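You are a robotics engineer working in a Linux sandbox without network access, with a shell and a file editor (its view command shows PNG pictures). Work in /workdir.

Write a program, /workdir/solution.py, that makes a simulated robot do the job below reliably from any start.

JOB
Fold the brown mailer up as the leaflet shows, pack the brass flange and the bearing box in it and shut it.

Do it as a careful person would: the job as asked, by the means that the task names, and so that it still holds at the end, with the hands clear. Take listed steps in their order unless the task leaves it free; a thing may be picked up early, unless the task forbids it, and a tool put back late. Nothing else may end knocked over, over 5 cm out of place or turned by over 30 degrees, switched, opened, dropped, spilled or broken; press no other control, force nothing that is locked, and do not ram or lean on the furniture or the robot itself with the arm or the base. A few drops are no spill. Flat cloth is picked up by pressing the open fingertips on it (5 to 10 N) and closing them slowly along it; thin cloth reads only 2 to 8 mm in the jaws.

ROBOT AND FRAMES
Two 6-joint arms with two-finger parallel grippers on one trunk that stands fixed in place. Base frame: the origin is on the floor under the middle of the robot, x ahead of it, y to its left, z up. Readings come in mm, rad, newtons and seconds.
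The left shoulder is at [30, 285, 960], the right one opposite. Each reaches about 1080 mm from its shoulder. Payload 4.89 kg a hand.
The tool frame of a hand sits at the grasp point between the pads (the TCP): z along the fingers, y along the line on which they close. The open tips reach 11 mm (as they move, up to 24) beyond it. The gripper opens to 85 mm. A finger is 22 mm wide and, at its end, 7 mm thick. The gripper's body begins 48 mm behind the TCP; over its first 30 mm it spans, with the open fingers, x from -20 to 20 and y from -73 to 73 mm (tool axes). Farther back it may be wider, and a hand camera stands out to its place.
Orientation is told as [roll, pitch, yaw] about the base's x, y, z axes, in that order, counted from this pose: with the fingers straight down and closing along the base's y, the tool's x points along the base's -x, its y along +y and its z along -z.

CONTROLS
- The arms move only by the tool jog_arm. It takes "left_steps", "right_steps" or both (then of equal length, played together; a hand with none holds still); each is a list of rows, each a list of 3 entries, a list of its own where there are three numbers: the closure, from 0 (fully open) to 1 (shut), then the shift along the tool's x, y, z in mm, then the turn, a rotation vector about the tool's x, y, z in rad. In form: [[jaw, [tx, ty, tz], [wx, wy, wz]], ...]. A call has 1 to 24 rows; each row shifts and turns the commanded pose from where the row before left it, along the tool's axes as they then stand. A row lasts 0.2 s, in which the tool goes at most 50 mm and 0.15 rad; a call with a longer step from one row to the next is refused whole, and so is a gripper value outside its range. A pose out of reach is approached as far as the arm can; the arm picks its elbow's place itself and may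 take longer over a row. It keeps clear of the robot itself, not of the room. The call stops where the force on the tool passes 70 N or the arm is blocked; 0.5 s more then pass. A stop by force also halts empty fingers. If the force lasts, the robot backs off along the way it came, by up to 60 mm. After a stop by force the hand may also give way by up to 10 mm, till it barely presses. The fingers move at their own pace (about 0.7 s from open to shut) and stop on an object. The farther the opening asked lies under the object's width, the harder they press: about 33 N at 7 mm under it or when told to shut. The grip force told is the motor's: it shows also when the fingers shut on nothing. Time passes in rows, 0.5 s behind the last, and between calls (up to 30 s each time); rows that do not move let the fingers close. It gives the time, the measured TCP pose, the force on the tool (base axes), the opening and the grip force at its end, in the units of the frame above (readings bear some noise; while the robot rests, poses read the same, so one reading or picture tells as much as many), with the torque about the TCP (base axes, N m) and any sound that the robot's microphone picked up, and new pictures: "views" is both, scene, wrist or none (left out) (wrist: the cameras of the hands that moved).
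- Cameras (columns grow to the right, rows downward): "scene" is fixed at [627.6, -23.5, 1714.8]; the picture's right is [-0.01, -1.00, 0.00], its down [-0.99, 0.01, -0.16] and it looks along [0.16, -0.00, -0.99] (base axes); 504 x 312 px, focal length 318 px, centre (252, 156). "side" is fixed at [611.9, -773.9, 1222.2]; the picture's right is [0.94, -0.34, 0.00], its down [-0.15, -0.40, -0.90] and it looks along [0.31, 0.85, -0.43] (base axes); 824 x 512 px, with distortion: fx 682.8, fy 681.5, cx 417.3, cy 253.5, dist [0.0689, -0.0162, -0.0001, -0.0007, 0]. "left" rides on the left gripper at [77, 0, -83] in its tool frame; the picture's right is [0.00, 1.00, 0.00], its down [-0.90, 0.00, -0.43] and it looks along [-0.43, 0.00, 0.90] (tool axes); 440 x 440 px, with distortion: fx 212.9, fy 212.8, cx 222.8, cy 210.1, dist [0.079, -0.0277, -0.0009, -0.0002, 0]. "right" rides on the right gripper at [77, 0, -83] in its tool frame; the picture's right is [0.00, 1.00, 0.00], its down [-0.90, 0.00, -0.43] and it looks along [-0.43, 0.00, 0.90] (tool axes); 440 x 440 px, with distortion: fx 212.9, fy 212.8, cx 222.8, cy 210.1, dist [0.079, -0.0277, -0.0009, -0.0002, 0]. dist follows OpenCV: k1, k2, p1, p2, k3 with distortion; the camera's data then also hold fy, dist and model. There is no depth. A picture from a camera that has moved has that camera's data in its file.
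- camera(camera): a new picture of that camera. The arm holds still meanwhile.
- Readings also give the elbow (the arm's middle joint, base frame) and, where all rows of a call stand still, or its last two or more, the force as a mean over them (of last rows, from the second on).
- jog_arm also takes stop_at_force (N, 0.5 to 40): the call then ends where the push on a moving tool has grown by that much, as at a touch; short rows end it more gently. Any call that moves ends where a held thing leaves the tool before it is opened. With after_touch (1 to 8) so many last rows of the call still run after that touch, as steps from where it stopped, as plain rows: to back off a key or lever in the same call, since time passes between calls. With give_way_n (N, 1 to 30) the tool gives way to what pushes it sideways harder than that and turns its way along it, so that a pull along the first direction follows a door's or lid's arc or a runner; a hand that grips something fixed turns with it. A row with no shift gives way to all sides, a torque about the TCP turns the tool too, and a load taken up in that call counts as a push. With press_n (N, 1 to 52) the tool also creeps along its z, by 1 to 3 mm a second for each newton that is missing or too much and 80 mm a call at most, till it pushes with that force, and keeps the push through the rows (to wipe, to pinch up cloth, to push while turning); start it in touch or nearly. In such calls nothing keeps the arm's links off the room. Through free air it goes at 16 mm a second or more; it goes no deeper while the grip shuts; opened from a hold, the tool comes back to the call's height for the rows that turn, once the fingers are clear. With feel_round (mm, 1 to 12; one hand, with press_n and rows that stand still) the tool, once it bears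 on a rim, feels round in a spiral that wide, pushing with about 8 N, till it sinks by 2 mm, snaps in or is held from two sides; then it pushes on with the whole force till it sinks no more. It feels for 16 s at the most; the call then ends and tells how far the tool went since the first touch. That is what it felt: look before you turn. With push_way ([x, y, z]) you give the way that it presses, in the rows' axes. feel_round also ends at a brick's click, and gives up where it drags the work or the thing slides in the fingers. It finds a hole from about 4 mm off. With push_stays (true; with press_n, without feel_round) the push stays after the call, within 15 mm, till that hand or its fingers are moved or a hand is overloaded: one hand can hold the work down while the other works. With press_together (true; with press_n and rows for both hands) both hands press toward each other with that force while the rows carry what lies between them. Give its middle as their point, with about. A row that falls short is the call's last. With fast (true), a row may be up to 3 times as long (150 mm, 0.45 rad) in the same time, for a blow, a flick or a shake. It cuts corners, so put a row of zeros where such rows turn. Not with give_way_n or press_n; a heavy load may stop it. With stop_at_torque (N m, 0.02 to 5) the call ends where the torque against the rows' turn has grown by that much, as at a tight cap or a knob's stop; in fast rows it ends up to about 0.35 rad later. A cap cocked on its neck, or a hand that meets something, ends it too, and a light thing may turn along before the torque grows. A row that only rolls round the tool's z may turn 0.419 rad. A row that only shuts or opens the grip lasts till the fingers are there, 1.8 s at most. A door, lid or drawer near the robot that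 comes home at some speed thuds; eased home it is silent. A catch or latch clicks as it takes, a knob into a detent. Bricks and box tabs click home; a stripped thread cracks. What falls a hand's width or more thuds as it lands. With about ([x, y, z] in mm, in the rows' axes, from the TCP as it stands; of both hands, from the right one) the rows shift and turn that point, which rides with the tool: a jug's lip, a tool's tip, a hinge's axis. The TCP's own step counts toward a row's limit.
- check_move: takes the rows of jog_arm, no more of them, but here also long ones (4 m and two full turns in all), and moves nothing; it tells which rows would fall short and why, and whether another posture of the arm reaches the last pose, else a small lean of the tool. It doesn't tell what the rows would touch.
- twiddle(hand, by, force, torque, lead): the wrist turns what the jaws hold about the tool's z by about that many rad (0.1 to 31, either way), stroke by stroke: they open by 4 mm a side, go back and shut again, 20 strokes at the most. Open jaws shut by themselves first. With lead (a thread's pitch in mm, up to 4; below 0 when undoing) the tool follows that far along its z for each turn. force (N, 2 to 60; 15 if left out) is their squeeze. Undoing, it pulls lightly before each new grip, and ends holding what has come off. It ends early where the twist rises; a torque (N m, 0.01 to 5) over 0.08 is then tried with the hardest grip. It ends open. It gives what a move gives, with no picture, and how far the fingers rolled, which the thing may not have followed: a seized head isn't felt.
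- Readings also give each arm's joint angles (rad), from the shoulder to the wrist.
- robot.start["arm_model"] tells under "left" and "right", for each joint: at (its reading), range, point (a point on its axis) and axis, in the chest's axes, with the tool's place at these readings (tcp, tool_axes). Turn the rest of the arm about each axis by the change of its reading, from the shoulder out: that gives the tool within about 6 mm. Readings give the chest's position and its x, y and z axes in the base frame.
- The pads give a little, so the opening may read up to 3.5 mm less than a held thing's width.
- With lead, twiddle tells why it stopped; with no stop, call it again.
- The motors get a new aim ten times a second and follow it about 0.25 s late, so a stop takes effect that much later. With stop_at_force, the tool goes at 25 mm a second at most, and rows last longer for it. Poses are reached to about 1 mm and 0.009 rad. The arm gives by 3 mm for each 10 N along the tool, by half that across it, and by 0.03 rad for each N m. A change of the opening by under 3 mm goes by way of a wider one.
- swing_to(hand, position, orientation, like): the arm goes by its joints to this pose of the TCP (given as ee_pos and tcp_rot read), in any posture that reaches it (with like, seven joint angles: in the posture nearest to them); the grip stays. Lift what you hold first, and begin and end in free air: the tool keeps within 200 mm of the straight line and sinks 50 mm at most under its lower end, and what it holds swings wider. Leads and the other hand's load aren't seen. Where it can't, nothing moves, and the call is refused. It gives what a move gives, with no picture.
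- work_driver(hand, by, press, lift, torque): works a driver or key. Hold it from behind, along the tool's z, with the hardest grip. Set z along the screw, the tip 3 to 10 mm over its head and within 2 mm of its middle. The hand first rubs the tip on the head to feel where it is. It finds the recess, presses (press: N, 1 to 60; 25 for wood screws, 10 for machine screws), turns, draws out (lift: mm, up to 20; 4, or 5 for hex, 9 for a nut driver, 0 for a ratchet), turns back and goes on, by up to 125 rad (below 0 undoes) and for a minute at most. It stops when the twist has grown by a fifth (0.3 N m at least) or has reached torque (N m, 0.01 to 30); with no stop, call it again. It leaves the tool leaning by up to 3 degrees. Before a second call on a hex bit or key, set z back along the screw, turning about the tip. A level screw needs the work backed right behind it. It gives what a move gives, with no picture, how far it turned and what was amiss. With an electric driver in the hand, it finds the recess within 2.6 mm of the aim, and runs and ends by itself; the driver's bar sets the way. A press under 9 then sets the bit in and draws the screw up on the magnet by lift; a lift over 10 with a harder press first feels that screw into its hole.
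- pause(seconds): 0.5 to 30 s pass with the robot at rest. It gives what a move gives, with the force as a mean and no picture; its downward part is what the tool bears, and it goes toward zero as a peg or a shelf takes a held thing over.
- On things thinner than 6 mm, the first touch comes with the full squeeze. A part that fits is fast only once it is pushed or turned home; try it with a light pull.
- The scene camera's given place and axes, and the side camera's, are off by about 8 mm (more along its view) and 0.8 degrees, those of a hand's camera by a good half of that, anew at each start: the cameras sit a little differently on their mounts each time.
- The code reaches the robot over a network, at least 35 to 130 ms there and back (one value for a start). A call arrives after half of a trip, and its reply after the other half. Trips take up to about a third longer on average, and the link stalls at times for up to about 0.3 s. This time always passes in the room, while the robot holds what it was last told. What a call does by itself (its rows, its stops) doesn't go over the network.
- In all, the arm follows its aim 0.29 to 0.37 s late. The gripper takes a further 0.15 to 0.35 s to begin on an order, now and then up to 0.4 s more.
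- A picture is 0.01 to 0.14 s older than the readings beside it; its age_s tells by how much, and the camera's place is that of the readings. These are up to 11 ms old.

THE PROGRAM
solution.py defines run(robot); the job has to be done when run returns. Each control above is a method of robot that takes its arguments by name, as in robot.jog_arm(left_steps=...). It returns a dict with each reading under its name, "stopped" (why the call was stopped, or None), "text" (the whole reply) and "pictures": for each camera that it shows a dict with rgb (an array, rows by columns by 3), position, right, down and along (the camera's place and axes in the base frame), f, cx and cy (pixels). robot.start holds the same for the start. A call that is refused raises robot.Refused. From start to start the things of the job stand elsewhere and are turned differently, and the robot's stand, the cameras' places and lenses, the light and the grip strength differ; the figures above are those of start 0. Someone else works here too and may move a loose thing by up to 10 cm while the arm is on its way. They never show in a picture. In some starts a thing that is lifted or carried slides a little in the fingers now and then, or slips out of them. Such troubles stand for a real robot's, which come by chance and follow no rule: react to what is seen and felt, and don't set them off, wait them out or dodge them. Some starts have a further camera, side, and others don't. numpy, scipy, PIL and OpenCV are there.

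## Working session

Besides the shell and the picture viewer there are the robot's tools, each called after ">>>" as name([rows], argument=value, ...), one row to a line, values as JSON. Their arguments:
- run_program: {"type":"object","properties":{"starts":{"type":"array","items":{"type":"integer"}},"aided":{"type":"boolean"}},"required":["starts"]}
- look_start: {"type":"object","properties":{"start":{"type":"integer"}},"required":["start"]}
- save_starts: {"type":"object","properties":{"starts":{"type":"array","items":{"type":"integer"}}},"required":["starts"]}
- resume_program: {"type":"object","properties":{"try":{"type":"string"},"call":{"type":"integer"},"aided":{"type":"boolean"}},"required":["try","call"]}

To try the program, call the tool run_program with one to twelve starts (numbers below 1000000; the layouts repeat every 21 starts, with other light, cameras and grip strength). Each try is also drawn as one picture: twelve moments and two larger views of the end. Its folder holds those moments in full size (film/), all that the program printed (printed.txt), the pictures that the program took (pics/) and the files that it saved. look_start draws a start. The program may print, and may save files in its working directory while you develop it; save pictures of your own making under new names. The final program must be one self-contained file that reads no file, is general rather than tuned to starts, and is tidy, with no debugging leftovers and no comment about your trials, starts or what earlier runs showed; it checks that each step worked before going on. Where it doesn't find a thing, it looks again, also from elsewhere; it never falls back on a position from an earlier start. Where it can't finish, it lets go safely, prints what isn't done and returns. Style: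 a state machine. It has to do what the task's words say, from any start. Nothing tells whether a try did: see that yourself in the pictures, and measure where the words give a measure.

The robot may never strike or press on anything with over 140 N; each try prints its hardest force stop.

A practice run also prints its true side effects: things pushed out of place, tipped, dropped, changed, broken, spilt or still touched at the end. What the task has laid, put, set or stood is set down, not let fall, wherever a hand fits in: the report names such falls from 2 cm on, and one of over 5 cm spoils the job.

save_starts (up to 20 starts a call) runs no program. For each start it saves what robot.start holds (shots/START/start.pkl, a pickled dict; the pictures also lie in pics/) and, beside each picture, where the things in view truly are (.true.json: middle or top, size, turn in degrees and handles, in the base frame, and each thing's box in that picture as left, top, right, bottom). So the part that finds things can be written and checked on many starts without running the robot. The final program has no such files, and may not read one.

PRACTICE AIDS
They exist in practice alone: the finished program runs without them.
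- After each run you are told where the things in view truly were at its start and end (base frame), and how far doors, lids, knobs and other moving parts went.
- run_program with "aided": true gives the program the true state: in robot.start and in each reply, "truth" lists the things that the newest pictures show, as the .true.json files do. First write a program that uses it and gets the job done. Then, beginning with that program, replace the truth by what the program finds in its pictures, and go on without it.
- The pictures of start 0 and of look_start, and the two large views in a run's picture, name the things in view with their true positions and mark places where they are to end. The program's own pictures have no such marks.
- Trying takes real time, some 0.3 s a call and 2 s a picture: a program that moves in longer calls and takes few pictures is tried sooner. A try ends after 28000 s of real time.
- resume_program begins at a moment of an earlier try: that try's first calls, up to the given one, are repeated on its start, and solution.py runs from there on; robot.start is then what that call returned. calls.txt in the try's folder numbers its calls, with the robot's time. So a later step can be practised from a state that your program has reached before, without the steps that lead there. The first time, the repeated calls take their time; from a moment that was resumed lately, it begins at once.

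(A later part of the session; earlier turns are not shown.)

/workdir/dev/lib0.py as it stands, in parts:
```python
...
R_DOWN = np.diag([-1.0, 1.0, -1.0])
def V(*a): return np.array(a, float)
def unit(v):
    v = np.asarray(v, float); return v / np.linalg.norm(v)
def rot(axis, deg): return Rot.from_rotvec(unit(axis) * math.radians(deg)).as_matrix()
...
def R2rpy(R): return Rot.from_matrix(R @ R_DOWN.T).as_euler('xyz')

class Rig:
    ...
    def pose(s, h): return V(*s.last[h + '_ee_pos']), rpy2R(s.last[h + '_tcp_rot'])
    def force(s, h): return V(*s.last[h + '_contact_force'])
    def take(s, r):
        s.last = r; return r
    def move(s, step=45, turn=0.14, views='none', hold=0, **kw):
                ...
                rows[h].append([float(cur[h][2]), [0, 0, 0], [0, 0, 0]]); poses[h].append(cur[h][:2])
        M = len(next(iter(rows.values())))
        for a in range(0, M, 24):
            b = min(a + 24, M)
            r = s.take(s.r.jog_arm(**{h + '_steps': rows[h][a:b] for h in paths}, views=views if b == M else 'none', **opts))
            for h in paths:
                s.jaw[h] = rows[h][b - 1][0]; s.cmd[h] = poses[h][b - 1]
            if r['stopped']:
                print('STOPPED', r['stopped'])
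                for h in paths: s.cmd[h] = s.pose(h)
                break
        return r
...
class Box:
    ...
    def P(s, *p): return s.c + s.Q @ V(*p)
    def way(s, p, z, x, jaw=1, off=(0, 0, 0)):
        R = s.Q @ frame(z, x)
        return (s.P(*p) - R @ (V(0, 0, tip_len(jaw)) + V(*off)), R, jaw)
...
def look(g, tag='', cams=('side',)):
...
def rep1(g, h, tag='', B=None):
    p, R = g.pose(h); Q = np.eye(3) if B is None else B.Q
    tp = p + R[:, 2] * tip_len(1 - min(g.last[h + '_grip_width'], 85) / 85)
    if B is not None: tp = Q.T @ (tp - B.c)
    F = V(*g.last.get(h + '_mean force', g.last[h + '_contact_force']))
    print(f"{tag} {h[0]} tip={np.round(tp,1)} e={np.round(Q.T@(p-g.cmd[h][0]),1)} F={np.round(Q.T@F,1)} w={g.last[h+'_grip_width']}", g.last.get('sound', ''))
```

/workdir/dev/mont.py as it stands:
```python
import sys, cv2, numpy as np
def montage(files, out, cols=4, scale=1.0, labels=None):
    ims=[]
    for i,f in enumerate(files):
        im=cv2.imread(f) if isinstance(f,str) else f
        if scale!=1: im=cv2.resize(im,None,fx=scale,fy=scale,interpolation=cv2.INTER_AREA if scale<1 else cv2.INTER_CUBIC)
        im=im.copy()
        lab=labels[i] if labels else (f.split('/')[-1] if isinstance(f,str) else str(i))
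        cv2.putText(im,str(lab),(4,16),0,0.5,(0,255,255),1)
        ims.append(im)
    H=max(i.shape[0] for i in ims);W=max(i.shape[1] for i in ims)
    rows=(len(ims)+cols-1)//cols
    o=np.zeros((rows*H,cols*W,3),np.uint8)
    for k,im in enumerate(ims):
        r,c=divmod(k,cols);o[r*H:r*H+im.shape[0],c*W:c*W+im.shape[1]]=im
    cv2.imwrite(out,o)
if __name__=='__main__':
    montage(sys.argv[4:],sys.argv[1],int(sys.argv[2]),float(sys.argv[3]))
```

View /workdir/view/a.png

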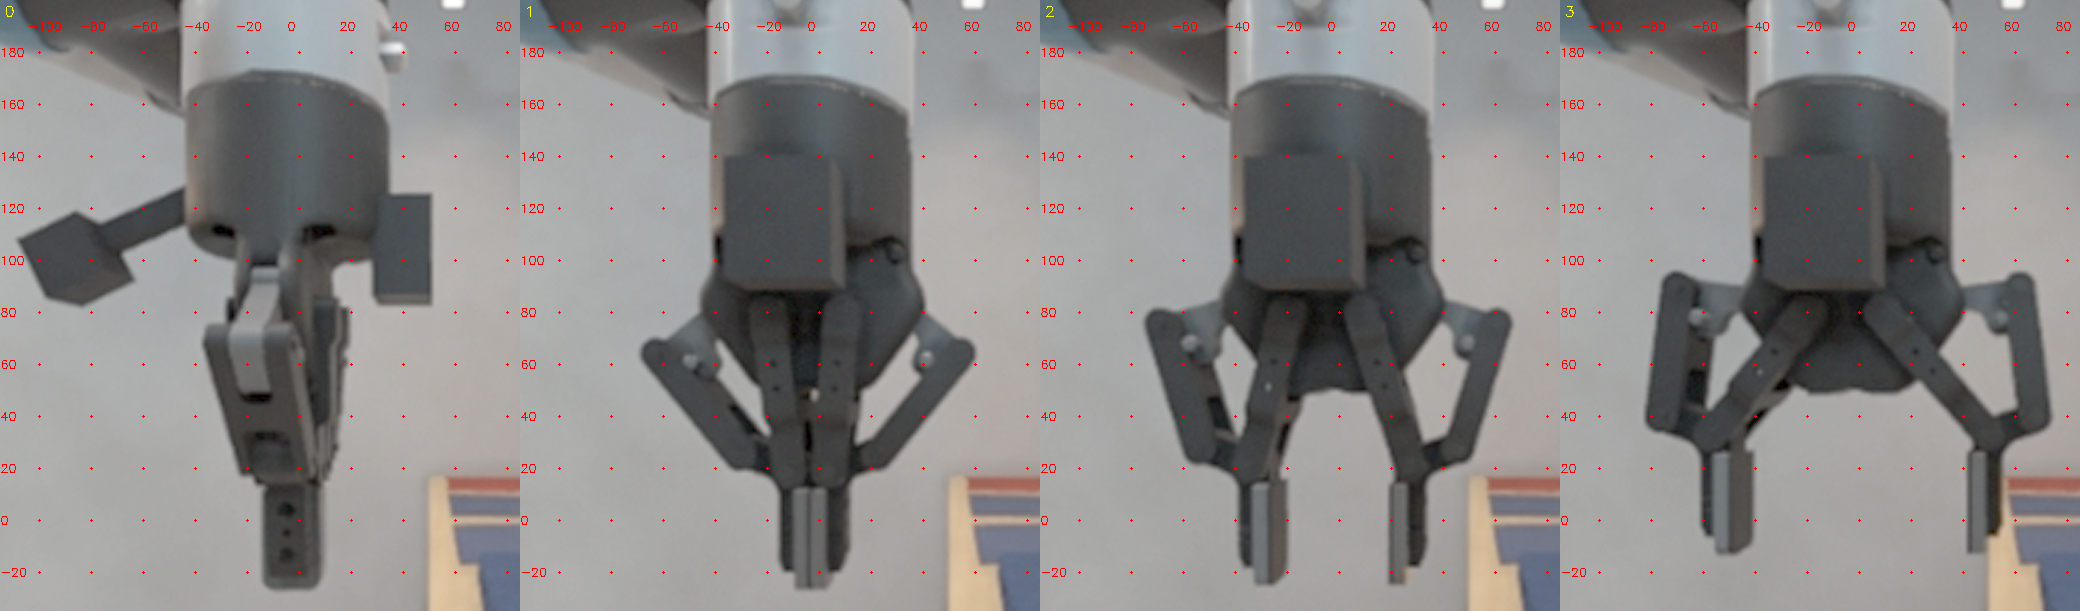

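```bash
cd /workdir
cat > dev/e4.py <<'E'
def boxnow(g, tag=''):
    m = look(g, tag, ('scene',))['']
    return Box(m['centre'], m['yaw'])
def touch(g, h, p, R, j, f=3, step=2):
    p0 = g.cmd[h][0]; d = unit(p - p0)
    r = g.move(**{h: [(p, R, j)]}, step=step, stop_at_force=f)
    if r['stopped']: g.cmd[h] = (p0 + d * np.dot(g.pose(h)[0] - p0, d), R)
    return bool(r['stopped'])
def run(robot):
    g = Rig(robot); g.quiet = True
    B = Box((730, -39), -103.6)
    h = 'left'
    g.move(right=[(V(550, -400, 1000), R_DOWN, 1)])
    def drag(B, pt, xdir, shift, ang, centre, N=12):
        w = lambda B, z: B.way((pt[0], pt[1], z), (0, 0, -1), xdir, 0)
        g.move(left=[w(B, 60), w(B, 10)], hold=2)
        g.move(left=[w(B, 3 - N / 2.8)], step=4, hold=2); rep1(g, h, 'press', B)
        c = B.P(*centre, 0); path = []
        for t in np.linspace(0, 1, 13)[1:]:
            B2 = Box(c + V(*shift, 0) * t + rot([0, 0, 1], ang * t) @ (B.c - c), B.yaw + ang * t); path.append(w(B2, 3 - N / 2.8))
        g.move(left=path, step=10, turn=0.08); rep1(g, h, 'end', B2); print(g.last['left_torque'], 'wanted', B2.c, B2.yaw)
        g.move(left=[w(B2, 40)])
        return boxnow(g)
    B = drag(B, (0, 0), (0, -1, 0), (-10, 80), 0, (0, 0))
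    B = drag(B, (-118, 0), (-1, 0, 0), (0, 0), -20, (0, 50))
    B = drag(B, (-183, 0), (-1, 0, 0), (0, 0), 20, (0, 50))
    B = drag(B, (0, 0), (0, -1, 0), (0, 0), 13, (0, 0))
    B = drag(B, (0, 0), (0, -1, 0), (45, -20), 0, (0, 0))
    zl = (0.6, -0.3, -1)
    g.move(left=[B.way((-30, 0, 60), zl, (0, -1, 0)), B.way((-30, 0, 12), zl, (0, -1, 0))])
    g.move(left=[B.way((-28, -1, -2), zl, (0, -1, 0))], step=3, hold=3); rep1(g, 'left', 'hold', B)
    B = boxnow(g)
    w = lambda y, z: B.way((55, y, z), (0, 0, -1), (0, -1, 0), off=(-11, 0, 0))
    g.move(right=[w(-120, 80), w(-120, 8)], hold=2)
    touch(g, 'right', *w(-120, -5)); rep1(g, 'right', 'table', B)
    g.move(right=[w(-120, 0.7)], hold=2); rep1(g, 'right', 'above', B)
    touch(g, 'right', *w(-105, 0.7), f=2, step=1); rep1(g, 'right', 'edge', B)
    L = -54.1 - (B.Q.T @ (g.pose('right')[0] - B.c))[1] - 11; print('L', L)
    def arc(a):
        t = math.radians(a)
        if a <= 90: return w(-54.1 - (L - 1.2) * math.cos(t) - 1.5 * math.sin(t), 0.7 + L * math.sin(t) - max(0, a - 45) / 45 * 12)
        return w(-54.1 - 46 * math.cos(t) - 1.5 * math.sin(t), 1.5 + 46 * math.sin(t) - 1.5 * math.cos(t))
    for a in (0, 3, 6, 10, 15, 20, 30, 45, 60, 75, 90):
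        g.move(right=[arc(a)], step=3, hold=3); rep1(g, 'right', f'a={a}', B)
        if a in (10, 30, 60): look(g)
    for top in (90, 105, 120, 135):
        g.move(right=[arc(a) for a in range(90, top + 1, 5)], step=5, hold=3); rep1(g, 'right', f'a={top}', B); look(g, 'held')
        g.move(right=[arc(a) for a in range(top, 89, -5)] + [w(-100, 47)], step=5, hold=3); look(g, 'free')
    g.move(right=[w(-100, 47)], hold=20); look(g, 'later')
    robot.pause(seconds=30); look(g, 'later')
E
sed -i "s/print('STOPPED', r\['stopped'\])/if 'as was asked' not in r['stopped']: print('STOPPED', r['stopped'])/" dev/lib0.py
cat dev/lib0.py dev/e4.py > solution.py
```

```text
(no output)
```

>>> run_program(starts=[0], aided=true)

```text
start 0: the program ran to its end; ended at 152 s after 67 calls; force stops 0; side effects: sp mailer is still touched; picture: runs/005_start0/film.png
truly, at the start (base frame, mm): brown mailer middle [730.0, -39.0, 741.0], turned -104.0 degrees; brass flange middle [863.0, -244.0, 748.0], turned -62.0 degrees; brown mailer inside top [734.0, -40.0, 743.0], turned -104.0 degrees; bearing box middle [905.0, 182.0, 749.0], turned 33.0 degrees; brown mailer left front ear middle [675.0, 86.0, 741.0], turned to -0.0 degrees (shut 90.0, open 0.0); brown mailer front wall middle [649.0, -19.0, 741.0], turned to -0.0 degrees (shut 90.0, open 0.0); brown mailer left wall top middle [765.0, 108.0, 741.0], turned to 0.0 degrees (shut 90.0, open 0.0); brown mailer left inner wall middle [773.0, 139.0, 741.0], turned to 0.0 degrees (shut 90.0, open 0.0); brown mailer left outer wall middle [757.0, 76.0, 741.0], turned to -0.0 degrees (shut 90.0, open 0.0); brown mailer right inner wall middle [687.0, -217.0, 741.0], turned to 0.0 degrees (shut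 90.0, open 0.0); brown mailer right wall top middle [695.0, -186.0, 741.0], turned to 0.0 degrees (shut 90.0, open 0.0); brown mailer right front ear middle [625.0, -125.0, 741.0], turned to -0.0 degrees (shut 90.0, open 0.0); brown mailer right outer wall middle [702.0, -154.0, 741.0], turned to -0.0 degrees (shut 90.0, open 0.0); brown mailer left back ear middle [835.0, 48.0, 741.0], turned to 0.0 degrees (shut 90.0, open 0.0); brown mailer right back ear middle [784.0, -164.0, 741.0], turned to 0.0 degrees (shut 90.0, open 0.0); brown mailer back wall middle [811.0, -58.0, 741.0], turned to -0.0 degrees (shut 90.0, open 0.0)
truly, at the end (base frame, mm): brown mailer middle [754.0, -2.0, 741.0], turned -108.0 degrees; brass flange middle [863.0, -244.0, 748.0], turned -62.0 degrees; brown mailer inside top [758.0, -3.0, 743.0], turned -108.0 degrees; bearing box middle [908.0, 183.0, 749.0], turned 32.0 degrees; brown mailer left outer wall middle [790.0, 111.0, 742.0], turned to 0.1 degrees (shut 90.0, open 0.0); brown mailer right front ear middle [643.0, -80.0, 742.0], turned to 0.2 degrees (shut 90.0, open 0.0); brown mailer front wall middle [675.0, 24.0, 742.0], turned to 0.2 degrees (shut 90.0, open 0.0); brown mailer back wall middle [834.0, -27.0, 741.0], turned to 0.0 degrees (shut 90.0, open 0.0); brown mailer left back ear middle [866.0, 77.0, 742.0], turned to 0.1 degrees (shut 90.0, open 0.0); brown mailer left wall top middle [800.0, 142.0, 742.0], turned to -0.1 degrees (shut 90.0, open 0.0); brown mailer left front ear middle [709.0, 127.0, 742.0], turned to 0.0 degrees (shut 90.0, open 0.0); brown mailer right outer wall middle [719.0, -114.0, 742.0], turned to 0.1 degrees (shut 90.0, open 0.0); brown mailer left inner wall middle [810.0, 173.0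, 742.0], turned to 0.1 degrees (shut 90.0, open 0.0); brown mailer right wall top middle [709.0, -145.0, 742.0], turned to -0.0 degrees (shut 90.0, open 0.0); brown mailer lid middle [912.0, -52.0, 741.0], turned to -0.0 degrees (shut 90.0, open 0.0); brown mailer right back ear middle [800.0, -130.0, 742.0], turned to 0.3 degrees (shut 90.0, open 0.0)
truly, parts that move: brown mailer left front ear turns from 90 (shut) to 0 (open) degrees: -0 at the start, -0 to 0.1 on the way, 0 at the end; brown mailer front wall turns from 90 (shut) to 0 (open) degrees: -0 at the start, -0 to 0.2 on the way, 0.2 at the end; brown mailer left wall top turns from 90 (shut) to 0 (open) degrees: 0 at the start, -0.1 to 0.2 on the way, -0.1 at the end; brown mailer left inner wall turns from 90 (shut) to 0 (open) degrees: 0 at the start, 0 to 0.1 on the way, 0.1 at the end; brown mailer left outer wall turns from 90 (shut) to 0 (open) degrees: -0 at the start, -0 to 0.2 on the way, 0.1 at the end; brown mailer right inner wall turns from 90 (shut) to 0 (open) degrees: 0 at the start, 0 to 0 on the way, -0 at the end; brown mailer right wall top turns from 90 (shut) to 0 (open) degrees: 0 at the start, 0 to 0 on the way, -0 at the end; brown mailer right front ear turns from 90 (shut) to 0 (open) degrees: -0 at the start, -0 to 0.2 on the way, 0.2 at the end
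 742.0], -107.0, 0) 
press l tip=[0.3 0.8 2.6] e=[0.3 0.8 3.8] F=[-0.2 -2.1  7.2] w=85.4 
end l tip=[0.  0.5 0.8] e=[0.  0.5 2. ] F=[-0.5 -3.2  8.1] w=87.4 
[0.06, 0.05, 0.0] wanted [760.  -7. 740.] -107.0
STOPPED stopped in row 1 (left hand): the held thing left the tool; the commanded pose is now the measured one
   t=47 ([754.0, -2.0, 742.0], -108.0, 0) 
hold l tip=[-28.9  -1.3   5.2] e=[-1.  -0.3  7.2] F=[-1.4 -6.2 15.8] w=0.2 
   t=51 ([754.0, -2.0, 741.0], -108.0, 0) 
table r tip=[  56.4 -131.4   -7.7] e=[ 1.3 -0.4 -2.7] F=[-0.1  0.3  0. ] w=0.0 
above r tip=[  56.2 -130.6   -2.1] e=[ 1.1  0.3 -2.8] F=[-0.1 -0.   0.2] w=0.0 
edge r tip=[  56.1 -124.9   -2.1] e=[ 1.   0.  -2.8] F=[ 0.8 -1.4  2.6] w=0.0 
L 59.79624205045869
a=0 r tip=[  56.  -124.9   -2. ] e=[ 0.9 -1.2 -2.7] F=[ 1.  -3.3  3.1] w=0.0 
a=3 r tip=[  55.9 -124.     0.7] e=[ 0.8 -0.3 -3.2] F=[ 0.  -0.6  0.1] w=0.0 
a=6 r tip=[  55.5 -123.7    3.5] e=[ 0.4 -0.2 -3.5] F=[ 0.  0. -0.] w=0.0 
a=10 r tip=[  55.6 -123.9    7.5] e=[ 0.5 -0.8 -3.6] F=[0.  0.4 0.1] w=0.0 
   t=68 ([754.0, -2.0, 741.0], -108.0, 0) 
a=15 r tip=[  56.3 -122.2   12.1] e=[ 1.2 -0.1 -4.1] F=[ 0.  -0.  -0.1] w=0.0 
a=20 r tip=[  56.  -120.8   16.8] e=[ 0.9 -0.2 -4.4] F=[-0.2  0.2  0.2] w=0.0 
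a=30 r tip=[  55.6 -116.3   27.6] e=[ 0.5  0.2 -3. ] F=[-0.2  0.1  0. ] w=0.0 
   t=74 ([754.0, -2.0, 741.0], -108.0, 0) 
a=45 r tip=[  56.2 -107.9   40.7] e=[ 1.1 -0.4 -2.3] F=[-0.1 -0.1  0.1] w=0.0 
a=60 r tip=[ 55.6 -95.8  46. ] e=[ 0.5 -0.1 -2.5] F=[0.1 0.1 0.1] w=0.0 
   t=78 ([754.0, -2.0, 741.0], -108.0, 0) 
a=75 r tip=[ 55.3 -81.4  47.6] e=[ 0.2  0.3 -2.9] F=[ 0.1 -0.1 -0.1] w=0.0 
a=90 r tip=[ 55.9 -66.6  46.4] e=[ 0.8 -0.  -2.1] F=[-0.3 -0.  -0.1] w=0.0 
a=90 r tip=[ 56.  -66.6  46.4] e=[ 0.9  0.  -2.1] F=[ 0.1 -0.1 -0.1] w=0.0 
  held t=85 ([754.0, -2.0, 741.0], -108.0, 0) 
  free t=89 ([754.0, -2.0, 741.0], -108.0, 0) 
a=105 r tip=[ 55.7 -56.   43.8] e=[ 0.6 -1.4 -2.6] F=[-0.   0.2 -0.1] w=0.0 
  held t=93 ([754.0, -2.0, 741.0], -108.0, 0) 
  free t=97 ([754.0, -2.0, 741.0], -108.0, 0) 
a=120 r tip=[ 55.8 -43.6  39.9] e=[ 0.7 -0.2 -2.2] F=[-0.2  0.3 -0.1] w=0.0 
  held t=101 ([754.0, -2.0, 741.0], -108.0, 0) 
  free t=106 ([754.0, -2.0, 741.0], -108.0, 0) 
a=135 r tip=[ 56.3 -33.4  32.6] e=[ 1.2  0.2 -2.5] F=[-0.1  0.5 -0.2] w=0.0 
  held t=111 ([754.0, -2.0, 741.0], -108.0, 0) 
  free t=116 ([754.0, -2.0, 741.0], -108.0, 0) 
  later t=121 ([754.0, -2.0, 741.0], -108.0, 0) 
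  later t=121 ([754.0, -2.0, 741.0], -108.0, 0)
```

```bash
cd /workdir; cat $(ls -d runs/* | tail -1)/printed.txt
```

```text
press l tip=[-0.1  0.4  2.7] e=[-0.1  0.4  3.9] F=[ 0.1 -0.9  7.4] w=85.4 
end l tip=[ 1.3 -0.1  2.3] e=[ 1.3 -0.1  3.5] F=[1.1 1.2 3. ] w=86.2 
[0.14, 0.04, 0.01] wanted [720.  41. 740.] -103.6
   t=10 ([721.0, 9.0, 742.0], -106.0, 0) 
press l tip=[-1.178e+02 -1.000e-01  2.800e+00] e=[ 0.2 -0.1  4. ] F=[ 0.1 -1.5  6.3] w=85.7 
end l tip=[-118.2   -0.2    2.2] e=[-0.2 -0.1  3.4] F=[ 0.3 -2.6  6.4] w=85.6 
[0.06, 0.14, 0.09] wanted [728.61223508  24.60739482 740.        ] -126.0
   t=21 ([729.0, 22.0, 742.0], -120.0, 0) 
press l tip=[-183.1   -0.4    2.8] e=[-0.1 -0.4  4. ] F=[ 0.7 -1.3  6.1] w=85.6 
end l tip=[-183.7    2.1    2. ] e=[-0.7  2.   3.2] F=[-0.1  2.2  6.8] w=85.6 
[-0.07, -0.29, 0.0] wanted [723.06088254   5.68240888 740.        ] -100.0
   t=29 ([715.0, 13.0, 742.0], -108.0, 0) 
press l tip=[-1.2 -0.1  2.6] e=[-1.2 -0.1  3.8] F=[-0.3 -2.8  7.3] w=85.6 
end l tip=[0.5 2.2 2.5] e=[0.5 2.2 3.7] F=[-0.8  0.   8.1] w=85.6 
[0.06, 0.02, -0.23] wanted [715.  13. 740.] -95.0
   t=39 ([715.0, 13.0, 742.0], -107.0, 0) 
press l tip=[0.3 0.8 2.6] e=[0.3 0.8 3.8] F=[-0.2 -2.1  7.2] w=85.4 
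end l tip=[0.  0.5 0.8] e=[0.  0.5 2. ] F=[-0.5 -3.2  8.1] w=87.4 
[0.06, 0.05, 0.0] wanted [760.  -7. 740.] -107.0
STOPPED stopped in row 1 (left hand): the held thing left the tool; the commanded pose is now the measured one
   t=47 ([754.0, -2.0, 742.0], -108.0, 0) 
hold l tip=[-28.9  -1.3   5.2] e=[-1.  -0.3  7.2] F=[-1.4 -6.2 15.8] w=0.2 
   t=51 ([754.0, -2.0, 741.0], -108.0, 0) 
table r tip=[  56.4 -131.4   -7.7] e=[ 1.3 -0.4 -2.7] F=[-0.1  0.3  0. ] w=0.0 
above r tip=[  56.2 -130.6   -2.1] e=[ 1.1  0.3 -2.8] F=[-0.1 -0.   0.2] w=0.0 
edge r tip=[  56.1 -124.9   -2.1] e=[ 1.   0.  -2.8] F=[ 0.8 -1.4  2.6] w=0.0 
L 59.79624205045869
a=0 r tip=[  56.  -124.9   -2. ] e=[ 0.9 -1.2 -2.7] F=[ 1.  -3.3  3.1] w=0.0 
a=3 r tip=[  55.9 -124.     0.7] e=[ 0.8 -0.3 -3.2] F=[ 0.  -0.6  0.1] w=0.0 
a=6 r tip=[  55.5 -123.7    3.5] e=[ 0.4 -0.2 -3.5] F=[ 0.  0. -0.] w=0.0 
a=10 r tip=[  55.6 -123.9    7.5] e=[ 0.5 -0.8 -3.6] F=[0.  0.4 0.1] w=0.0 
   t=68 ([754.0, -2.0, 741.0], -108.0, 0) 
a=15 r tip=[  56.3 -122.2   12.1] e=[ 1.2 -0.1 -4.1] F=[ 0.  -0.  -0.1] w=0.0 
a=20 r tip=[  56.  -120.8   16.8] e=[ 0.9 -0.2 -4.4] F=[-0.2  0.2  0.2] w=0.0 
a=30 r tip=[  55.6 -116.3   27.6] e=[ 0.5  0.2 -3. ] F=[-0.2  0.1  0. ] w=0.0 
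   t=74 ([754.0, -2.0, 741.0], -108.0, 0) 
a=45 r tip=[  56.2 -107.9   40.7] e=[ 1.1 -0.4 -2.3] F=[-0.1 -0.1  0.1] w=0.0 
a=60 r tip=[ 55.6 -95.8  46. ] e=[ 0.5 -0.1 -2.5] F=[0.1 0.1 0.1] w=0.0 
   t=78 ([754.0, -2.0, 741.0], -108.0, 0) 
a=75 r tip=[ 55.3 -81.4  47.6] e=[ 0.2  0.3 -2.9] F=[ 0.1 -0.1 -0.1] w=0.0 
a=90 r tip=[ 55.9 -66.6  46.4] e=[ 0.8 -0.  -2.1] F=[-0.3 -0.  -0.1] w=0.0 
a=90 r tip=[ 56.  -66.6  46.4] e=[ 0.9  0.  -2.1] F=[ 0.1 -0.1 -0.1] w=0.0 
  held t=85 ([754.0, -2.0, 741.0], -108.0, 0) 
  free t=89 ([754.0, -2.0, 741.0], -108.0, 0) 
a=105 r tip=[ 55.7 -56.   43.8] e=[ 0.6 -1.4 -2.6] F=[-0.   0.2 -0.1] w=0.0 
  held t=93 ([754.0, -2.0, 741.0], -108.0, 0) 
  free t=97 ([754.0, -2.0, 741.0], -108.0, 0) 
a=120 r tip=[ 55.8 -43.6  39.9] e=[ 0.7 -0.2 -2.2] F=[-0.2  0.3 -0.1] w=0.0 
  held t=101 ([754.0, -2.0, 741.0], -108.0, 0) 
  free t=106 ([754.0, -2.0, 741.0], -108.0, 0) 
a=135 r tip=[ 56.3 -33.4  32.6] e=[ 1.2  0.2 -2.5] F=[-0.1  0.5 -0.2] w=0.0 
  held t=111 ([754.0, -2.0, 741.0], -108.0, 0) 
  free t=116 ([754.0, -2.0, 741.0], -108.0, 0) 
  later t=121 ([754.0, -2.0, 741.0], -108.0, 0) 
  later t=121 ([754.0, -2.0, 741.0], -108.0, 0) 
```

```bash
cd /workdir; cat >> dev/lib0.py <<'E'
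def boxnow(g, tag=''):
    m = look(g, tag, ('scene',))['']
    return Box(m['centre'], m['yaw'])
def touch(g, h, p, R, j, f=3, step=2):
    p0 = g.cmd[h][0]; d = unit(p - p0)
    r = g.move(**{h: [(p, R, j)]}, step=step, stop_at_force=f)
    if r['stopped']: g.cmd[h] = (p0 + d * np.dot(g.pose(h)[0] - p0, d), R)
    return bool(r['stopped'])
np.set_printoptions(suppress=True, precision=2)
E
cat > dev/e5.py <<'E'
def run(robot):
    g = Rig(robot)
    B = Box((730, -39), -103.6)
    h = 'left'
    g.move(right=[(V(550, -400, 1000), R_DOWN, 1)])
    def drag(B, pt, shift, jaw, N, step):
        w = lambda B, z: B.way((pt[0], pt[1], z), (0, 0, -1), (0, -1, 0), jaw)
        g.move(left=[w(B, 40), w(B, 10)], hold=2)
        g.move(left=[w(B, 3 - N / 2.6)], step=4, hold=1)
        for k in (1, 2):
            B2 = Box(B.c + V(*shift, 0) * k / 2, B.yaw)
            g.move(left=[w(B2, 3 - N / 2.6)], step=step); rep1(g, h, 'end', B2)
        g.move(left=[w(B2, 30)])
        B3 = boxnow(g, f'jaw {jaw} N {N} step {step} shift {shift}'); print('   moved', B3.c - B.c)
        return B3
    B = drag(B, (0, 0), (0, 60), 1, 20, 4)
    B = drag(B, (0, 0), (0, -60), 1, 20, 30)
    B = drag(B, (0, 0), (0, 60), 1, 6, 15)
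    B = drag(B, (0, 0), (0, -60), 0.3, 20, 15)
    B = drag(B, (0, 0), (40, 0), 1, 20, 10)
    zl = (0.6, -0.3, -1)
    g.move(left=[B.way((-30, 0, 60), zl, (0, -1, 0)), B.way((-30, 0, 12), zl, (0, -1, 0))])
    g.move(left=[B.way((-28, -1, -5), zl, (0, -1, 0))], step=3, hold=3); rep1(g, 'left', 'hold', B)
    B = boxnow(g)
    w = lambda x, y, z: B.way((x, y, z), (0, 0, -1), (0, -1, 0))
    g.move(right=[w(120, -20, 80), w(120, -20, 8)], hold=2)
    g.move(right=[w(120, -20, 1)], step=3, hold=2)
    for y in (-10, 0, 10):
        g.move(right=[w(120, y, 1)], step=2); rep1(g, 'right', 'rub', B)
    g.move(right=[w(120, 10, 80)])
    B = boxnow(g)
    w = lambda y, z: B.way((55, y, z), (0, 0, -1), (0, -1, 0), off=(-11, 0, 0))
    g.move(right=[w(-120, 80), w(-120, 8)], hold=2)
    g.move(right=[w(-120, 0.3)], step=2, hold=2); rep1(g, 'right', 'above', B)
    touch(g, 'right', *w(-105, 0.3), f=2, step=1); rep1(g, 'right', 'edge', B)
    L = -54.1 - (B.Q.T @ (g.pose('right')[0] - B.c))[1] - 11; print('L', L)
    def arc(a):
        t = math.radians(a)
        if a <= 90: return w(-54.1 - (L - 1.5) * math.cos(t) - 1.5 * math.sin(t), 0.3 + L * math.sin(t) - max(0, a - 45) / 45 * 12)
        return w(-54.1 - 46 * math.cos(t) - 1.5 * math.sin(t), 1.5 + 46 * math.sin(t) - 1.5 * math.cos(t))
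    for a in (0, 3, 6, 10, 15, 20, 30, 45, 60, 75, 90):
        g.move(right=[arc(a)], step=3, hold=3); rep1(g, 'right', f'a={a}', B)
        if a in (10, 30, 60):
            if look(g)['front wall']['now'] < 3: return
    for top in (90, 105, 120, 135):
        g.move(right=[arc(a) for a in range(90, top + 1, 5)], step=5, hold=3); rep1(g, 'right', f'a={top}', B); look(g, 'held')
        g.move(right=[arc(a) for a in range(top, 89, -5)] + [w(-100, 47)], step=5, hold=3); look(g, 'free')
    robot.pause(seconds=30); look(g, 'later')
E
cat dev/lib0.py dev/e5.py > solution.py
```

```text
(no output)
```

>>> run_program(starts=[0], aided=true)

```text
start 0: the program ran to its end; ended at 68 s after 49 calls; force stops 0; side effects: sp mailer is still touched; picture: runs/006_start0/film.png
truly, at the start (base frame, mm): brown mailer middle [730.0, -39.0, 741.0], turned -104.0 degrees; brass flange middle [863.0, -244.0, 748.0], turned -62.0 degrees; brown mailer inside top [734.0, -40.0, 743.0], turned -104.0 degrees; bearing box middle [905.0, 182.0, 749.0], turned 33.0 degrees; brown mailer left front ear middle [675.0, 86.0, 741.0], turned to -0.0 degrees (shut 90.0, open 0.0); brown mailer front wall middle [649.0, -19.0, 741.0], turned to -0.0 degrees (shut 90.0, open 0.0); brown mailer left wall top middle [765.0, 108.0, 741.0], turned to 0.0 degrees (shut 90.0, open 0.0); brown mailer left inner wall middle [773.0, 139.0, 741.0], turned to 0.0 degrees (shut 90.0, open 0.0); brown mailer left outer wall middle [757.0, 76.0, 741.0], turned to -0.0 degrees (shut 90.0, open 0.0); brown mailer right inner wall middle [687.0, -217.0, 741.0], turned to 0.0 degrees (shut 90.0, open 0.0); brown mailer right wall top middle [695.0, -186.0, 741.0], turned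 to 0.0 degrees (shut 90.0, open 0.0); brown mailer right front ear middle [625.0, -125.0, 741.0], turned to -0.0 degrees (shut 90.0, open 0.0); brown mailer right outer wall middle [702.0, -154.0, 741.0], turned to -0.0 degrees (shut 90.0, open 0.0); brown mailer left back ear middle [835.0, 48.0, 741.0], turned to 0.0 degrees (shut 90.0, open 0.0); brown mailer right back ear middle [784.0, -164.0, 741.0], turned to 0.0 degrees (shut 90.0, open 0.0); brown mailer back wall middle [811.0, -58.0, 741.0], turned to -0.0 degrees (shut 90.0, open 0.0)
truly, at the end (base frame, mm): brown mailer middle [764.0, -46.0, 741.0], turned -104.0 degrees; brass flange middle [863.0, -244.0, 748.0], turned -62.0 degrees; brown mailer inside top [768.0, -47.0, 743.0], turned -104.0 degrees; bearing box middle [905.0, 182.0, 749.0], turned 33.0 degrees; brown mailer front wall middle [684.0, -27.0, 742.0], turned to 0.2 degrees (shut 90.0, open 0.0); brown mailer right front ear middle [659.0, -133.0, 742.0], turned to 0.0 degrees (shut 90.0, open 0.0); brown mailer left outer wall middle [792.0, 68.0, 742.0], turned to 0.1 degrees (shut 90.0, open 0.0); brown mailer back wall middle [846.0, -66.0, 742.0], turned to 0.0 degrees (shut 90.0, open 0.0); brown mailer left back ear middle [870.0, 40.0, 742.0], turned to 0.0 degrees (shut 90.0, open 0.0); brown mailer left wall top middle [800.0, 100.0, 742.0], turned to -0.0 degrees (shut 90.0, open 0.0); brown mailer left front ear middle [710.0, 79.0, 742.0], turned to 0.0 degrees (shut 90.0, open 0.0); brown mailer left inner wall middle [807.0, 132.0, 742.0], turned to 0.0 degrees (shut 90.0, open 0.0); brown mailer right outer wall middle [737.0, -161.0, 741.0], turned to 0.0 degrees (shut 90.0, open 0.0); brown mailer right wall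 top middle [729.0, -193.0, 742.0], turned to 0.2 degrees (shut 90.0, open 0.0); brown mailer lid middle [925.0, -85.0, 742.0], turned to -0.0 degrees (shut 90.0, open 0.0); brown mailer right back ear middle [819.0, -171.0, 742.0], turned to 0.1 degrees (shut 90.0, open 0.0)
truly, parts that move: brown mailer left front ear turns from 90 (shut) to 0 (open) degrees: -0 at the start, -0 to -0 on the way, 0 at the end; brown mailer front wall turns from 90 (shut) to 0 (open) degrees: -0 at the start, -0 to 0.3 on the way, 0.2 at the end; brown mailer left wall top turns from 90 (shut) to 0 (open) degrees: 0 at the start, 0 to 0 on the way, -0 at the end; brown mailer left inner wall turns from 90 (shut) to 0 (open) degrees: 0 at the start, 0 to 0 on the way, 0 at the end; brown mailer left outer wall turns from 90 (shut) to 0 (open) degrees: -0 at the start, -0 to 0.6 on the way, 0.1 at the end; brown mailer right inner wall turns from 90 (shut) to 0 (open) degrees: 0 at the start, 0 to 0 on the way, 0 at the end; brown mailer right wall top turns from 90 (shut) to 0 (open) degrees: 0 at the start, 0 to 0.2 on the way, 0.2 at the end; brown mailer right front ear turns from 90 (shut) to 0 (open) degrees: -0 at the start, -0 to -0 on the way, 0 at the end
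end l tip=[2.9 1.1 2.5] e=[2.7 1.  7.2] F=[ 5.   0.9 11.7] w=0.0 
end l tip=[2.4 0.2 2.2] e=[2.2 0.1 6.9] F=[ 2.9 -0.6 13.3] w=0.0 
  jaw 1 N 20 step 4 shift (0, 60) t=12 ([731.0, -8.0, 742.0], -105.0, 0) 
   moved [ 1. 31.  0.]
end l tip=[0.2 2.6 2.6] e=[0.2 2.6 7.3] F=[-3.6 -1.4 12.6] w=0.0 
end l tip=[-0.5  2.   2.3] e=[-0.4  2.   7. ] F=[-4.7 -3.4 14.7] w=0.0 
  jaw 1 N 20 step 30 shift (0, -60) t=18 ([736.0, -34.0, 742.0], -104.0, 0) 
   moved [  5. -26.   0.]
end l tip=[2.  0.5 2.3] e=[1.9 0.5 1.6] F=[0.1 0.5 4.2] w=0.0 
end l tip=[1.4 0.7 2.5] e=[1.4 0.7 1.8] F=[ 2.3 -0.2  5. ] w=0.0 
  jaw 1 N 6 step 15 shift (0, 60) t=25 ([737.0, -14.0, 741.0], -104.0, 0) 
   moved [ 1. 20.  0.]
end l tip=[-0.4  1.2  2.1] e=[-0.2  1.2  6.5] F=[-4.1 -2.8 13.4] w=60.7 
end l tip=[-1.8  0.7  2.2] e=[-1.6  0.7  6.5] F=[-4.6 -3.  14.3] w=61.2 
STOPPED stopped in row 1 (left hand): the held thing left the tool; the commanded pose is now the measured one
  jaw 0.3 N 20 step 15 shift (0, -60) t=32 ([740.0, -44.0, 742.0], -103.0, 0) 
   moved [  3. -30.   0.]
end l tip=[ 0.6 -1.1  2.3] e=[ 0.7 -1.1  7. ] F=[ 0.9 -6.2 13.7] w=0.2 
end l tip=[ 1.6 -2.2  2.4] e=[ 1.6 -2.2  7.1] F=[ 0.6 -6.9 13.9] w=0.2 
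  jaw 1 N 20 step 10 shift (40, 0) t=39 ([764.0, -46.0, 742.0], -104.0, 0) 
   moved [24. -2.  0.]
hold l tip=[-29.   -0.4   5. ] e=[-0.9  0.5 10.1] F=[-3.1 -5.1 20. ] w=0.2 
   t=44 ([764.0, -46.0, 741.0], -104.0, 0) 
rub r tip=[120.4 -11.    2.5] e=[ 0.3 -0.9  1.5] F=[-0.4 -5.   7.6] w=0.0 
rub r tip=[120.2  -0.7   2.3] e=[ 0.1 -0.6  1.3] F=[ 0.8 -5.5 10.1] w=0.0 
rub r tip=[120.3   9.9   2.2] e=[ 0.3 -0.   1.2] F=[ 0.1 -3.7  8.2] w=0.0 
   t=56 ([764.0, -46.0, 741.0], -104.0, 0) 
above r tip=[  56.8 -131.2   -0.2] e=[ 1.7 -0.2 -0.5] F=[ 0.9 -1.9  3.4] w=0.0 
edge r tip=[  56.6 -130.1   -0.4] e=[ 1.5  0.  -0.7] F=[-0.8  1.3  2.3] w=0.0 
L 64.98339974897968
a=0 r tip=[  56.6 -130.3   -0.4] e=[ 1.6 -1.6 -0.7] F=[-0.9 -2.4  5.3] w=0.0 
a=3 r tip=[  56.1 -128.8    1. ] e=[ 1.  -0.1 -2.7] F=[ 0.1  0.1 -0.5] w=0.0 
a=6 r tip=[  56.2 -129.     5.1] e=[ 1.  -0.5 -2. ] F=[ 0.1 -0.1 -0.1] w=0.0 
a=10 r tip=[  56.1 -128.2    9.7] e=[ 0.9 -0.2 -1.9] F=[-0.  -0.  -0.1] w=0.0 
   t=68 ([764.0, -46.0, 741.0], -104.0, 0)
```

```bash
cd /workdir
cat >> dev/lib0.py <<'E'
def swing(g, h, p, R):
    r = g.take(g.r.swing_to(hand=h, position=list(map(float, p)), orientation=R2rpy(R).tolist(), like=g.last[h + '_joint angles']))
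    g.cmd[h] = (np.array(p, float), R)
    return r
def err(g, tag=''):
    print(tag, f"t={g.last['clock']:.1f}", *[f"{h[0]} {np.round(g.pose(h)[0]-g.cmd[h][0],1)} {np.round(Rot.from_matrix(g.pose(h)[1]@g.cmd[h][1].T).as_rotvec()*1000)} Fz={g.force(h)[2]}" for h in ('left', 'right')])
E
cat > dev/e6.py <<'E'
def run(robot):
    g = Rig(robot)
    B = Box((730, -39), -103.6)
    swing(g, 'left', V(600, 200, 900), R_DOWN); err(g, 'swing')
    swing(g, 'right', V(600, -250, 900), R_DOWN); err(g, 'swing')
    def cage(B, s, gap, z):
        return B.way((s * (134.5 + 7 + gap), s * (-55.5 - 11 - gap), z), (0, 0, -1), (0, -1, 0))
    def both(B, gap, z): return dict(left=[cage(B, -1, gap, z)], right=[cage(B, 1, gap, z)])
    g.move(**both(B, 12, 60), hold=2); err(g, 'over')
    g.move(**both(B, 12, 6), hold=2); err(g, 'over')
    g.move(**both(B, 12, 0.5), step=3, hold=2); err(g, 'down')
    g.move(**both(B, 0.5, 0.5), step=4, hold=2); err(g, 'in')
    for B2 in (Box((745, 10), -95), Box((740, 20), -75), Box((750, 0), -90)):
        g.move(**both(B2, 0.5, 0.5), step=8, turn=0.05, hold=1); err(g, 'moved'); boxnow(g, str((B2.c, B2.yaw)))
    g.move(**both(B2, 10, 0.5), step=5); g.move(**both(B2, 10, 70)); err(g, 'up')
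    B = boxnow(g)
    zl = (0.6, -0.3, -1)
    g.move(left=[B.way((-30, 0, 60), zl, (0, -1, 0)), B.way((-30, 0, 12), zl, (0, -1, 0))])
    g.move(left=[B.way((-28, -1, -5), zl, (0, -1, 0))], step=3, hold=3); rep1(g, 'left', 'hold', B)
    B = boxnow(g)
    w = lambda y, z: B.way((55, y, z), (0, 0, -1), (0, -1, 0), off=(-11, 0, 0))
    g.move(right=[w(-120, 80), w(-120, 8)], hold=2)
    g.move(right=[w(-120, 1)], step=2, hold=2); rep1(g, 'right', 'above', B)
    for y in (-114, -113, -112, -111):
        g.move(right=[w(y, 1)], step=2, hold=3); rep1(g, 'right', f'y={y}', B)
    L = 59
    def arc(a):
        t = math.radians(a)
        if a <= 90: return w(-54.1 - (L - 2) * math.cos(t) - 1.5 * math.sin(t), 1 + L * math.sin(t) - max(0, a - 45) / 45 * 12)
        return w(-54.1 - 46 * math.cos(t) - 1.5 * math.sin(t), 1.5 + 46 * math.sin(t) - 1.5 * math.cos(t))
    for a in (3, 6, 10, 15, 20, 30, 45, 60, 75, 90):
        g.move(right=[arc(a)], step=3, hold=3); rep1(g, 'right', f'a={a}', B)
        if a in (10, 30, 60):
            if look(g)['front wall']['now'] < 3: return
    for top in (90, 105, 120, 135):
        g.move(right=[arc(a) for a in range(90, top + 1, 5)], step=5, hold=3); rep1(g, 'right', f'a={top}', B); look(g, 'held')
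        g.move(right=[arc(a) for a in range(top, 89, -5)] + [w(-100, 47)], step=5, hold=3); look(g, 'free')
    robot.pause(seconds=30); look(g, 'later')
E
cat dev/lib0.py dev/e6.py > solution.py
```

```text
(no output)
```

>>> run_program(starts=[0], aided=true)

```text
start 0: the program ran to its end; ended at 42 s after 28 calls; force stops 0; side effects: sp mailer is still touched; picture: runs/007_start0/film.png
truly, at the start (base frame, mm): brown mailer middle [730.0, -39.0, 741.0], turned -104.0 degrees; brass flange middle [863.0, -244.0, 748.0], turned -62.0 degrees; brown mailer inside top [734.0, -40.0, 743.0], turned -104.0 degrees; bearing box middle [905.0, 182.0, 749.0], turned 33.0 degrees; brown mailer left front ear middle [675.0, 86.0, 741.0], turned to -0.0 degrees (shut 90.0, open 0.0); brown mailer front wall middle [649.0, -19.0, 741.0], turned to -0.0 degrees (shut 90.0, open 0.0); brown mailer left wall top middle [765.0, 108.0, 741.0], turned to 0.0 degrees (shut 90.0, open 0.0); brown mailer left inner wall middle [773.0, 139.0, 741.0], turned to 0.0 degrees (shut 90.0, open 0.0); brown mailer left outer wall middle [757.0, 76.0, 741.0], turned to -0.0 degrees (shut 90.0, open 0.0); brown mailer right inner wall middle [687.0, -217.0, 741.0], turned to 0.0 degrees (shut 90.0, open 0.0); brown mailer right wall top middle [695.0, -186.0, 741.0], turned to 0.0 degrees (shut 90.0, open 0.0); brown mailer right front ear middle [625.0, -125.0, 741.0], turned to -0.0 degrees (shut 90.0, open 0.0); brown mailer right outer wall middle [702.0, -154.0, 741.0], turned to -0.0 degrees (shut 90.0, open 0.0); brown mailer left back ear middle [835.0, 48.0, 741.0], turned to 0.0 degrees (shut 90.0, open 0.0); brown mailer right back ear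 middle [784.0, -164.0, 741.0], turned to 0.0 degrees (shut 90.0, open 0.0); brown mailer back wall middle [811.0, -58.0, 741.0], turned to -0.0 degrees (shut 90.0, open 0.0)
truly, at the end (base frame, mm): brown mailer middle [720.0, -27.0, 741.0], turned -86.0 degrees; brass flange middle [863.0, -244.0, 748.0], turned -62.0 degrees; brown mailer inside top [724.0, -27.0, 743.0], turned -86.0 degrees; bearing box middle [905.0, 182.0, 749.0], turned 33.0 degrees; brown mailer front wall middle [637.0, -33.0, 742.0], turned to 0.8 degrees (shut 90.0, open 0.0); brown mailer right front ear middle [646.0, -142.0, 742.0], turned to 0.0 degrees (shut 90.0, open 0.0); brown mailer left outer wall middle [712.0, 90.0, 741.0], turned to 0.0 degrees (shut 90.0, open 0.0); brown mailer back wall middle [804.0, -21.0, 741.0], turned to 0.0 degrees (shut 90.0, open 0.0); brown mailer left back ear middle [794.0, 87.0, 741.0], turned to 0.0 degrees (shut 90.0, open 0.0); brown mailer left wall top middle [709.0, 123.0, 742.0], turned to 0.0 degrees (shut 90.0, open 0.0); brown mailer left front ear middle [631.0, 75.0, 742.0], turned to 0.0 degrees (shut 90.0, open 0.0); brown mailer right outer wall middle [729.0, -145.0, 741.0], turned to 0.0 degrees (shut 90.0, open 0.0); brown mailer left inner wall middle [707.0, 155.0, 742.0], turned to -0.0 degrees (shut 90.0, open 0.0); brown mailer right wall top middle [731.0, -178.0, 742.0], turned to 0.3 degrees (shut 90.0, open 0.0); brown mailer lid middle [885.0, -15.0, 742.0], turned to -0.0 degrees (shut 90.0, open 0.0); brown mailer right back ear middle [810.0, -130.0, 742.0], turned to 0.0 degrees (shut 90.0, open 0.0)
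truly, parts that move: brown mailer left front ear turns from 90 (shut) to 0 (open) degrees: -0 at the start, -0 to -0 on the way, 0 at the end; brown mailer front wall turns from 90 (shut) to 0 (open) degrees: -0 at the start, -0 to 2.1 on the way, 0.8 at the end; brown mailer left wall top turns from 90 (shut) to 0 (open) degrees: 0 at the start, 0 to 0 on the way, 0 at the end; brown mailer left inner wall turns from 90 (shut) to 0 (open) degrees: 0 at the start, 0 to 0 on the way, -0 at the end; brown mailer left outer wall turns from 90 (shut) to 0 (open) degrees: -0 at the start, -0 to -0 on the way, 0 at the end; brown mailer right inner wall turns from 90 (shut) to 0 (open) degrees: 0 at the start, 0 to 0 on the way, 0 at the end; brown mailer right wall top turns from 90 (shut) to 0 (open) degrees: 0 at the start, 0 to 0.3 on the way, 0.3 at the end; brown mailer right front ear turns from 90 (shut) to 0 (open) degrees: -0 at the start, -0 to -0 on the way, 0 at the end
swing t=1.2 l [ 0.2 -0.2  0.5] [0. 3. 0.] Fz=0.3 r [0.1 0.  0.1] [0. 0. 0.] Fz=-0.1
swing t=2.6 l [0.1 0.1 0.5] [0. 0. 0.] Fz=-0.2 r [-0.3  0.5 -0.3] [-2.  4.  0.] Fz=0.4
over t=5.2 l [-0.3  0.4 -1.3] [0. 2. 0.] Fz=0.0 r [-0.7  1.   0.4] [-0. -2.  3.] Fz=-0.4
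over t=6.7 l [ 2.3 -1.2 -1. ] [0. 2. 0.] Fz=0.3 r [-1.3 -0.6  0.6] [-0. -2.  5.] Fz=0.4
down t=8.3 l [ 1.4 -1.2 -0.1] [0. 2. 0.] Fz=0.2 r [-1.1 -0.9  0.3] [-0. -2.  3.] Fz=0.1
in t=10.5 l [-0.1 -0.4 -0.2] [0. 2. 0.] Fz=-0.7 r [ 0.3 -0.3 -0.3] [-0. -2.  3.] Fz=0.1
moved t=13.1 l [ 0.4 -0.4  0.6] [-4. -2.  1.] Fz=1.2 r [-0.8  0.1  1.9] [ 3.  3. -1.] Fz=3.0
  (array([745.,  10., 740.]), -95) t=13 ([737.0, -18.0, 742.0], -99.0, 0) 
moved t=15.7 l [-0.3  0.1  0.1] [0. 0. 0.] Fz=-0.1 r [-0.4  1.   1.9] [2. 5. 2.] Fz=5.0
  (array([740.,  20., 740.]), -75) t=16 ([734.0, -12.0, 741.0], -81.0, 0) 
moved t=18.4 l [ 0.6  0.7 -0.4] [2. 3. 1.] Fz=-0.2 r [ 0.5 -0.4  2. ] [ 4. -4.  4.] Fz=3.5
  (array([750.,   0., 740.]), -90) t=18 ([726.0, -19.0, 742.0], -86.0, 0) 
up t=21.1 l [ 2.2 -0.3 -0.8] [2. 2. 3.] Fz=0.8 r [-1.2 -0.1 -0.5] [ 4. -4.  5.] Fz=-0.1
   t=21 ([719.0, -26.0, 742.0], -86.0, 0) 
hold l tip=[-29.7   0.3   5. ] e=[-1.9  1.1 10. ] F=[-4.3 -5.3 20.3] w=0.0 
   t=26 ([720.0, -27.0, 741.0], -86.0, 0) 
above r tip=[  55.2 -132.8    1.6] e=[ 0.2 -1.8  0.6] F=[ 0.1 -0.  -0.3] w=0.0 
y=-114 r tip=[  54.6 -125.7    1.5] e=[-0.4 -0.7  0.5] F=[-0.  -0.1 -0. ] w=0.0 
y=-113 r tip=[  54.5 -124.7    1.1] e=[-0.5 -0.7  0.1] F=[ 0.2 -0.   0.4] w=0.0 
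y=-112 r tip=[  54.7 -123.9    1.7] e=[-0.3 -0.8  0.7] F=[-0.1 -2.3  0.5] w=0.0 
y=-111 r tip=[  55.1 -123.4    1.7] e=[ 0.  -1.3  0.7] F=[ 0.6 -3.4  0.1] w=0.0 
a=3 r tip=[  55.  -123.2    3.8] e=[ 0.  -1.  -0.3] F=[ 0.2 -2.3 -0.5] w=0.0 
a=6 r tip=[  54.9 -122.6    7.5] e=[-0.1 -0.7  0.3] F=[ 0.1 -0.9 -0.5] w=0.0 
a=10 r tip=[  55.  -121.7   11.5] e=[ 0.  -0.2  0.2] F=[ 0.1 -0.3 -0. ] w=0.0 
   t=42 ([720.0, -27.0, 741.0], -86.0, 0)
```

```bash
cd /workdir; R=runs/007_start0; ls $R/film $R/pics | grep png | tr '\n' ' '; python3 - <<'E'
import sys,glob; sys.path.insert(0,'dev')
from mont import *
R='runs/007_start0/'
F=sorted(glob.glob(R+'film/*.png')); print(cv2.imread(F[0]).shape)
montage([F[i] for i in (3,4,5,10)],'view/a.png',2)
E
```

```text
00_0s.png 01_5s.png 02_10s.png 03_13s.png 04_16s.png 05_18s.png 06_18s.png 07_21s.png 08_26s.png 09_32s.png 10_39s.png 11_42s.png 000_left.png 000_right.png 000_scene.png 000_side.png 010_scene.png 012_scene.png 014_scene.png 017_scene.png 020_scene.png 032_side.png (400, 640, 3)
```

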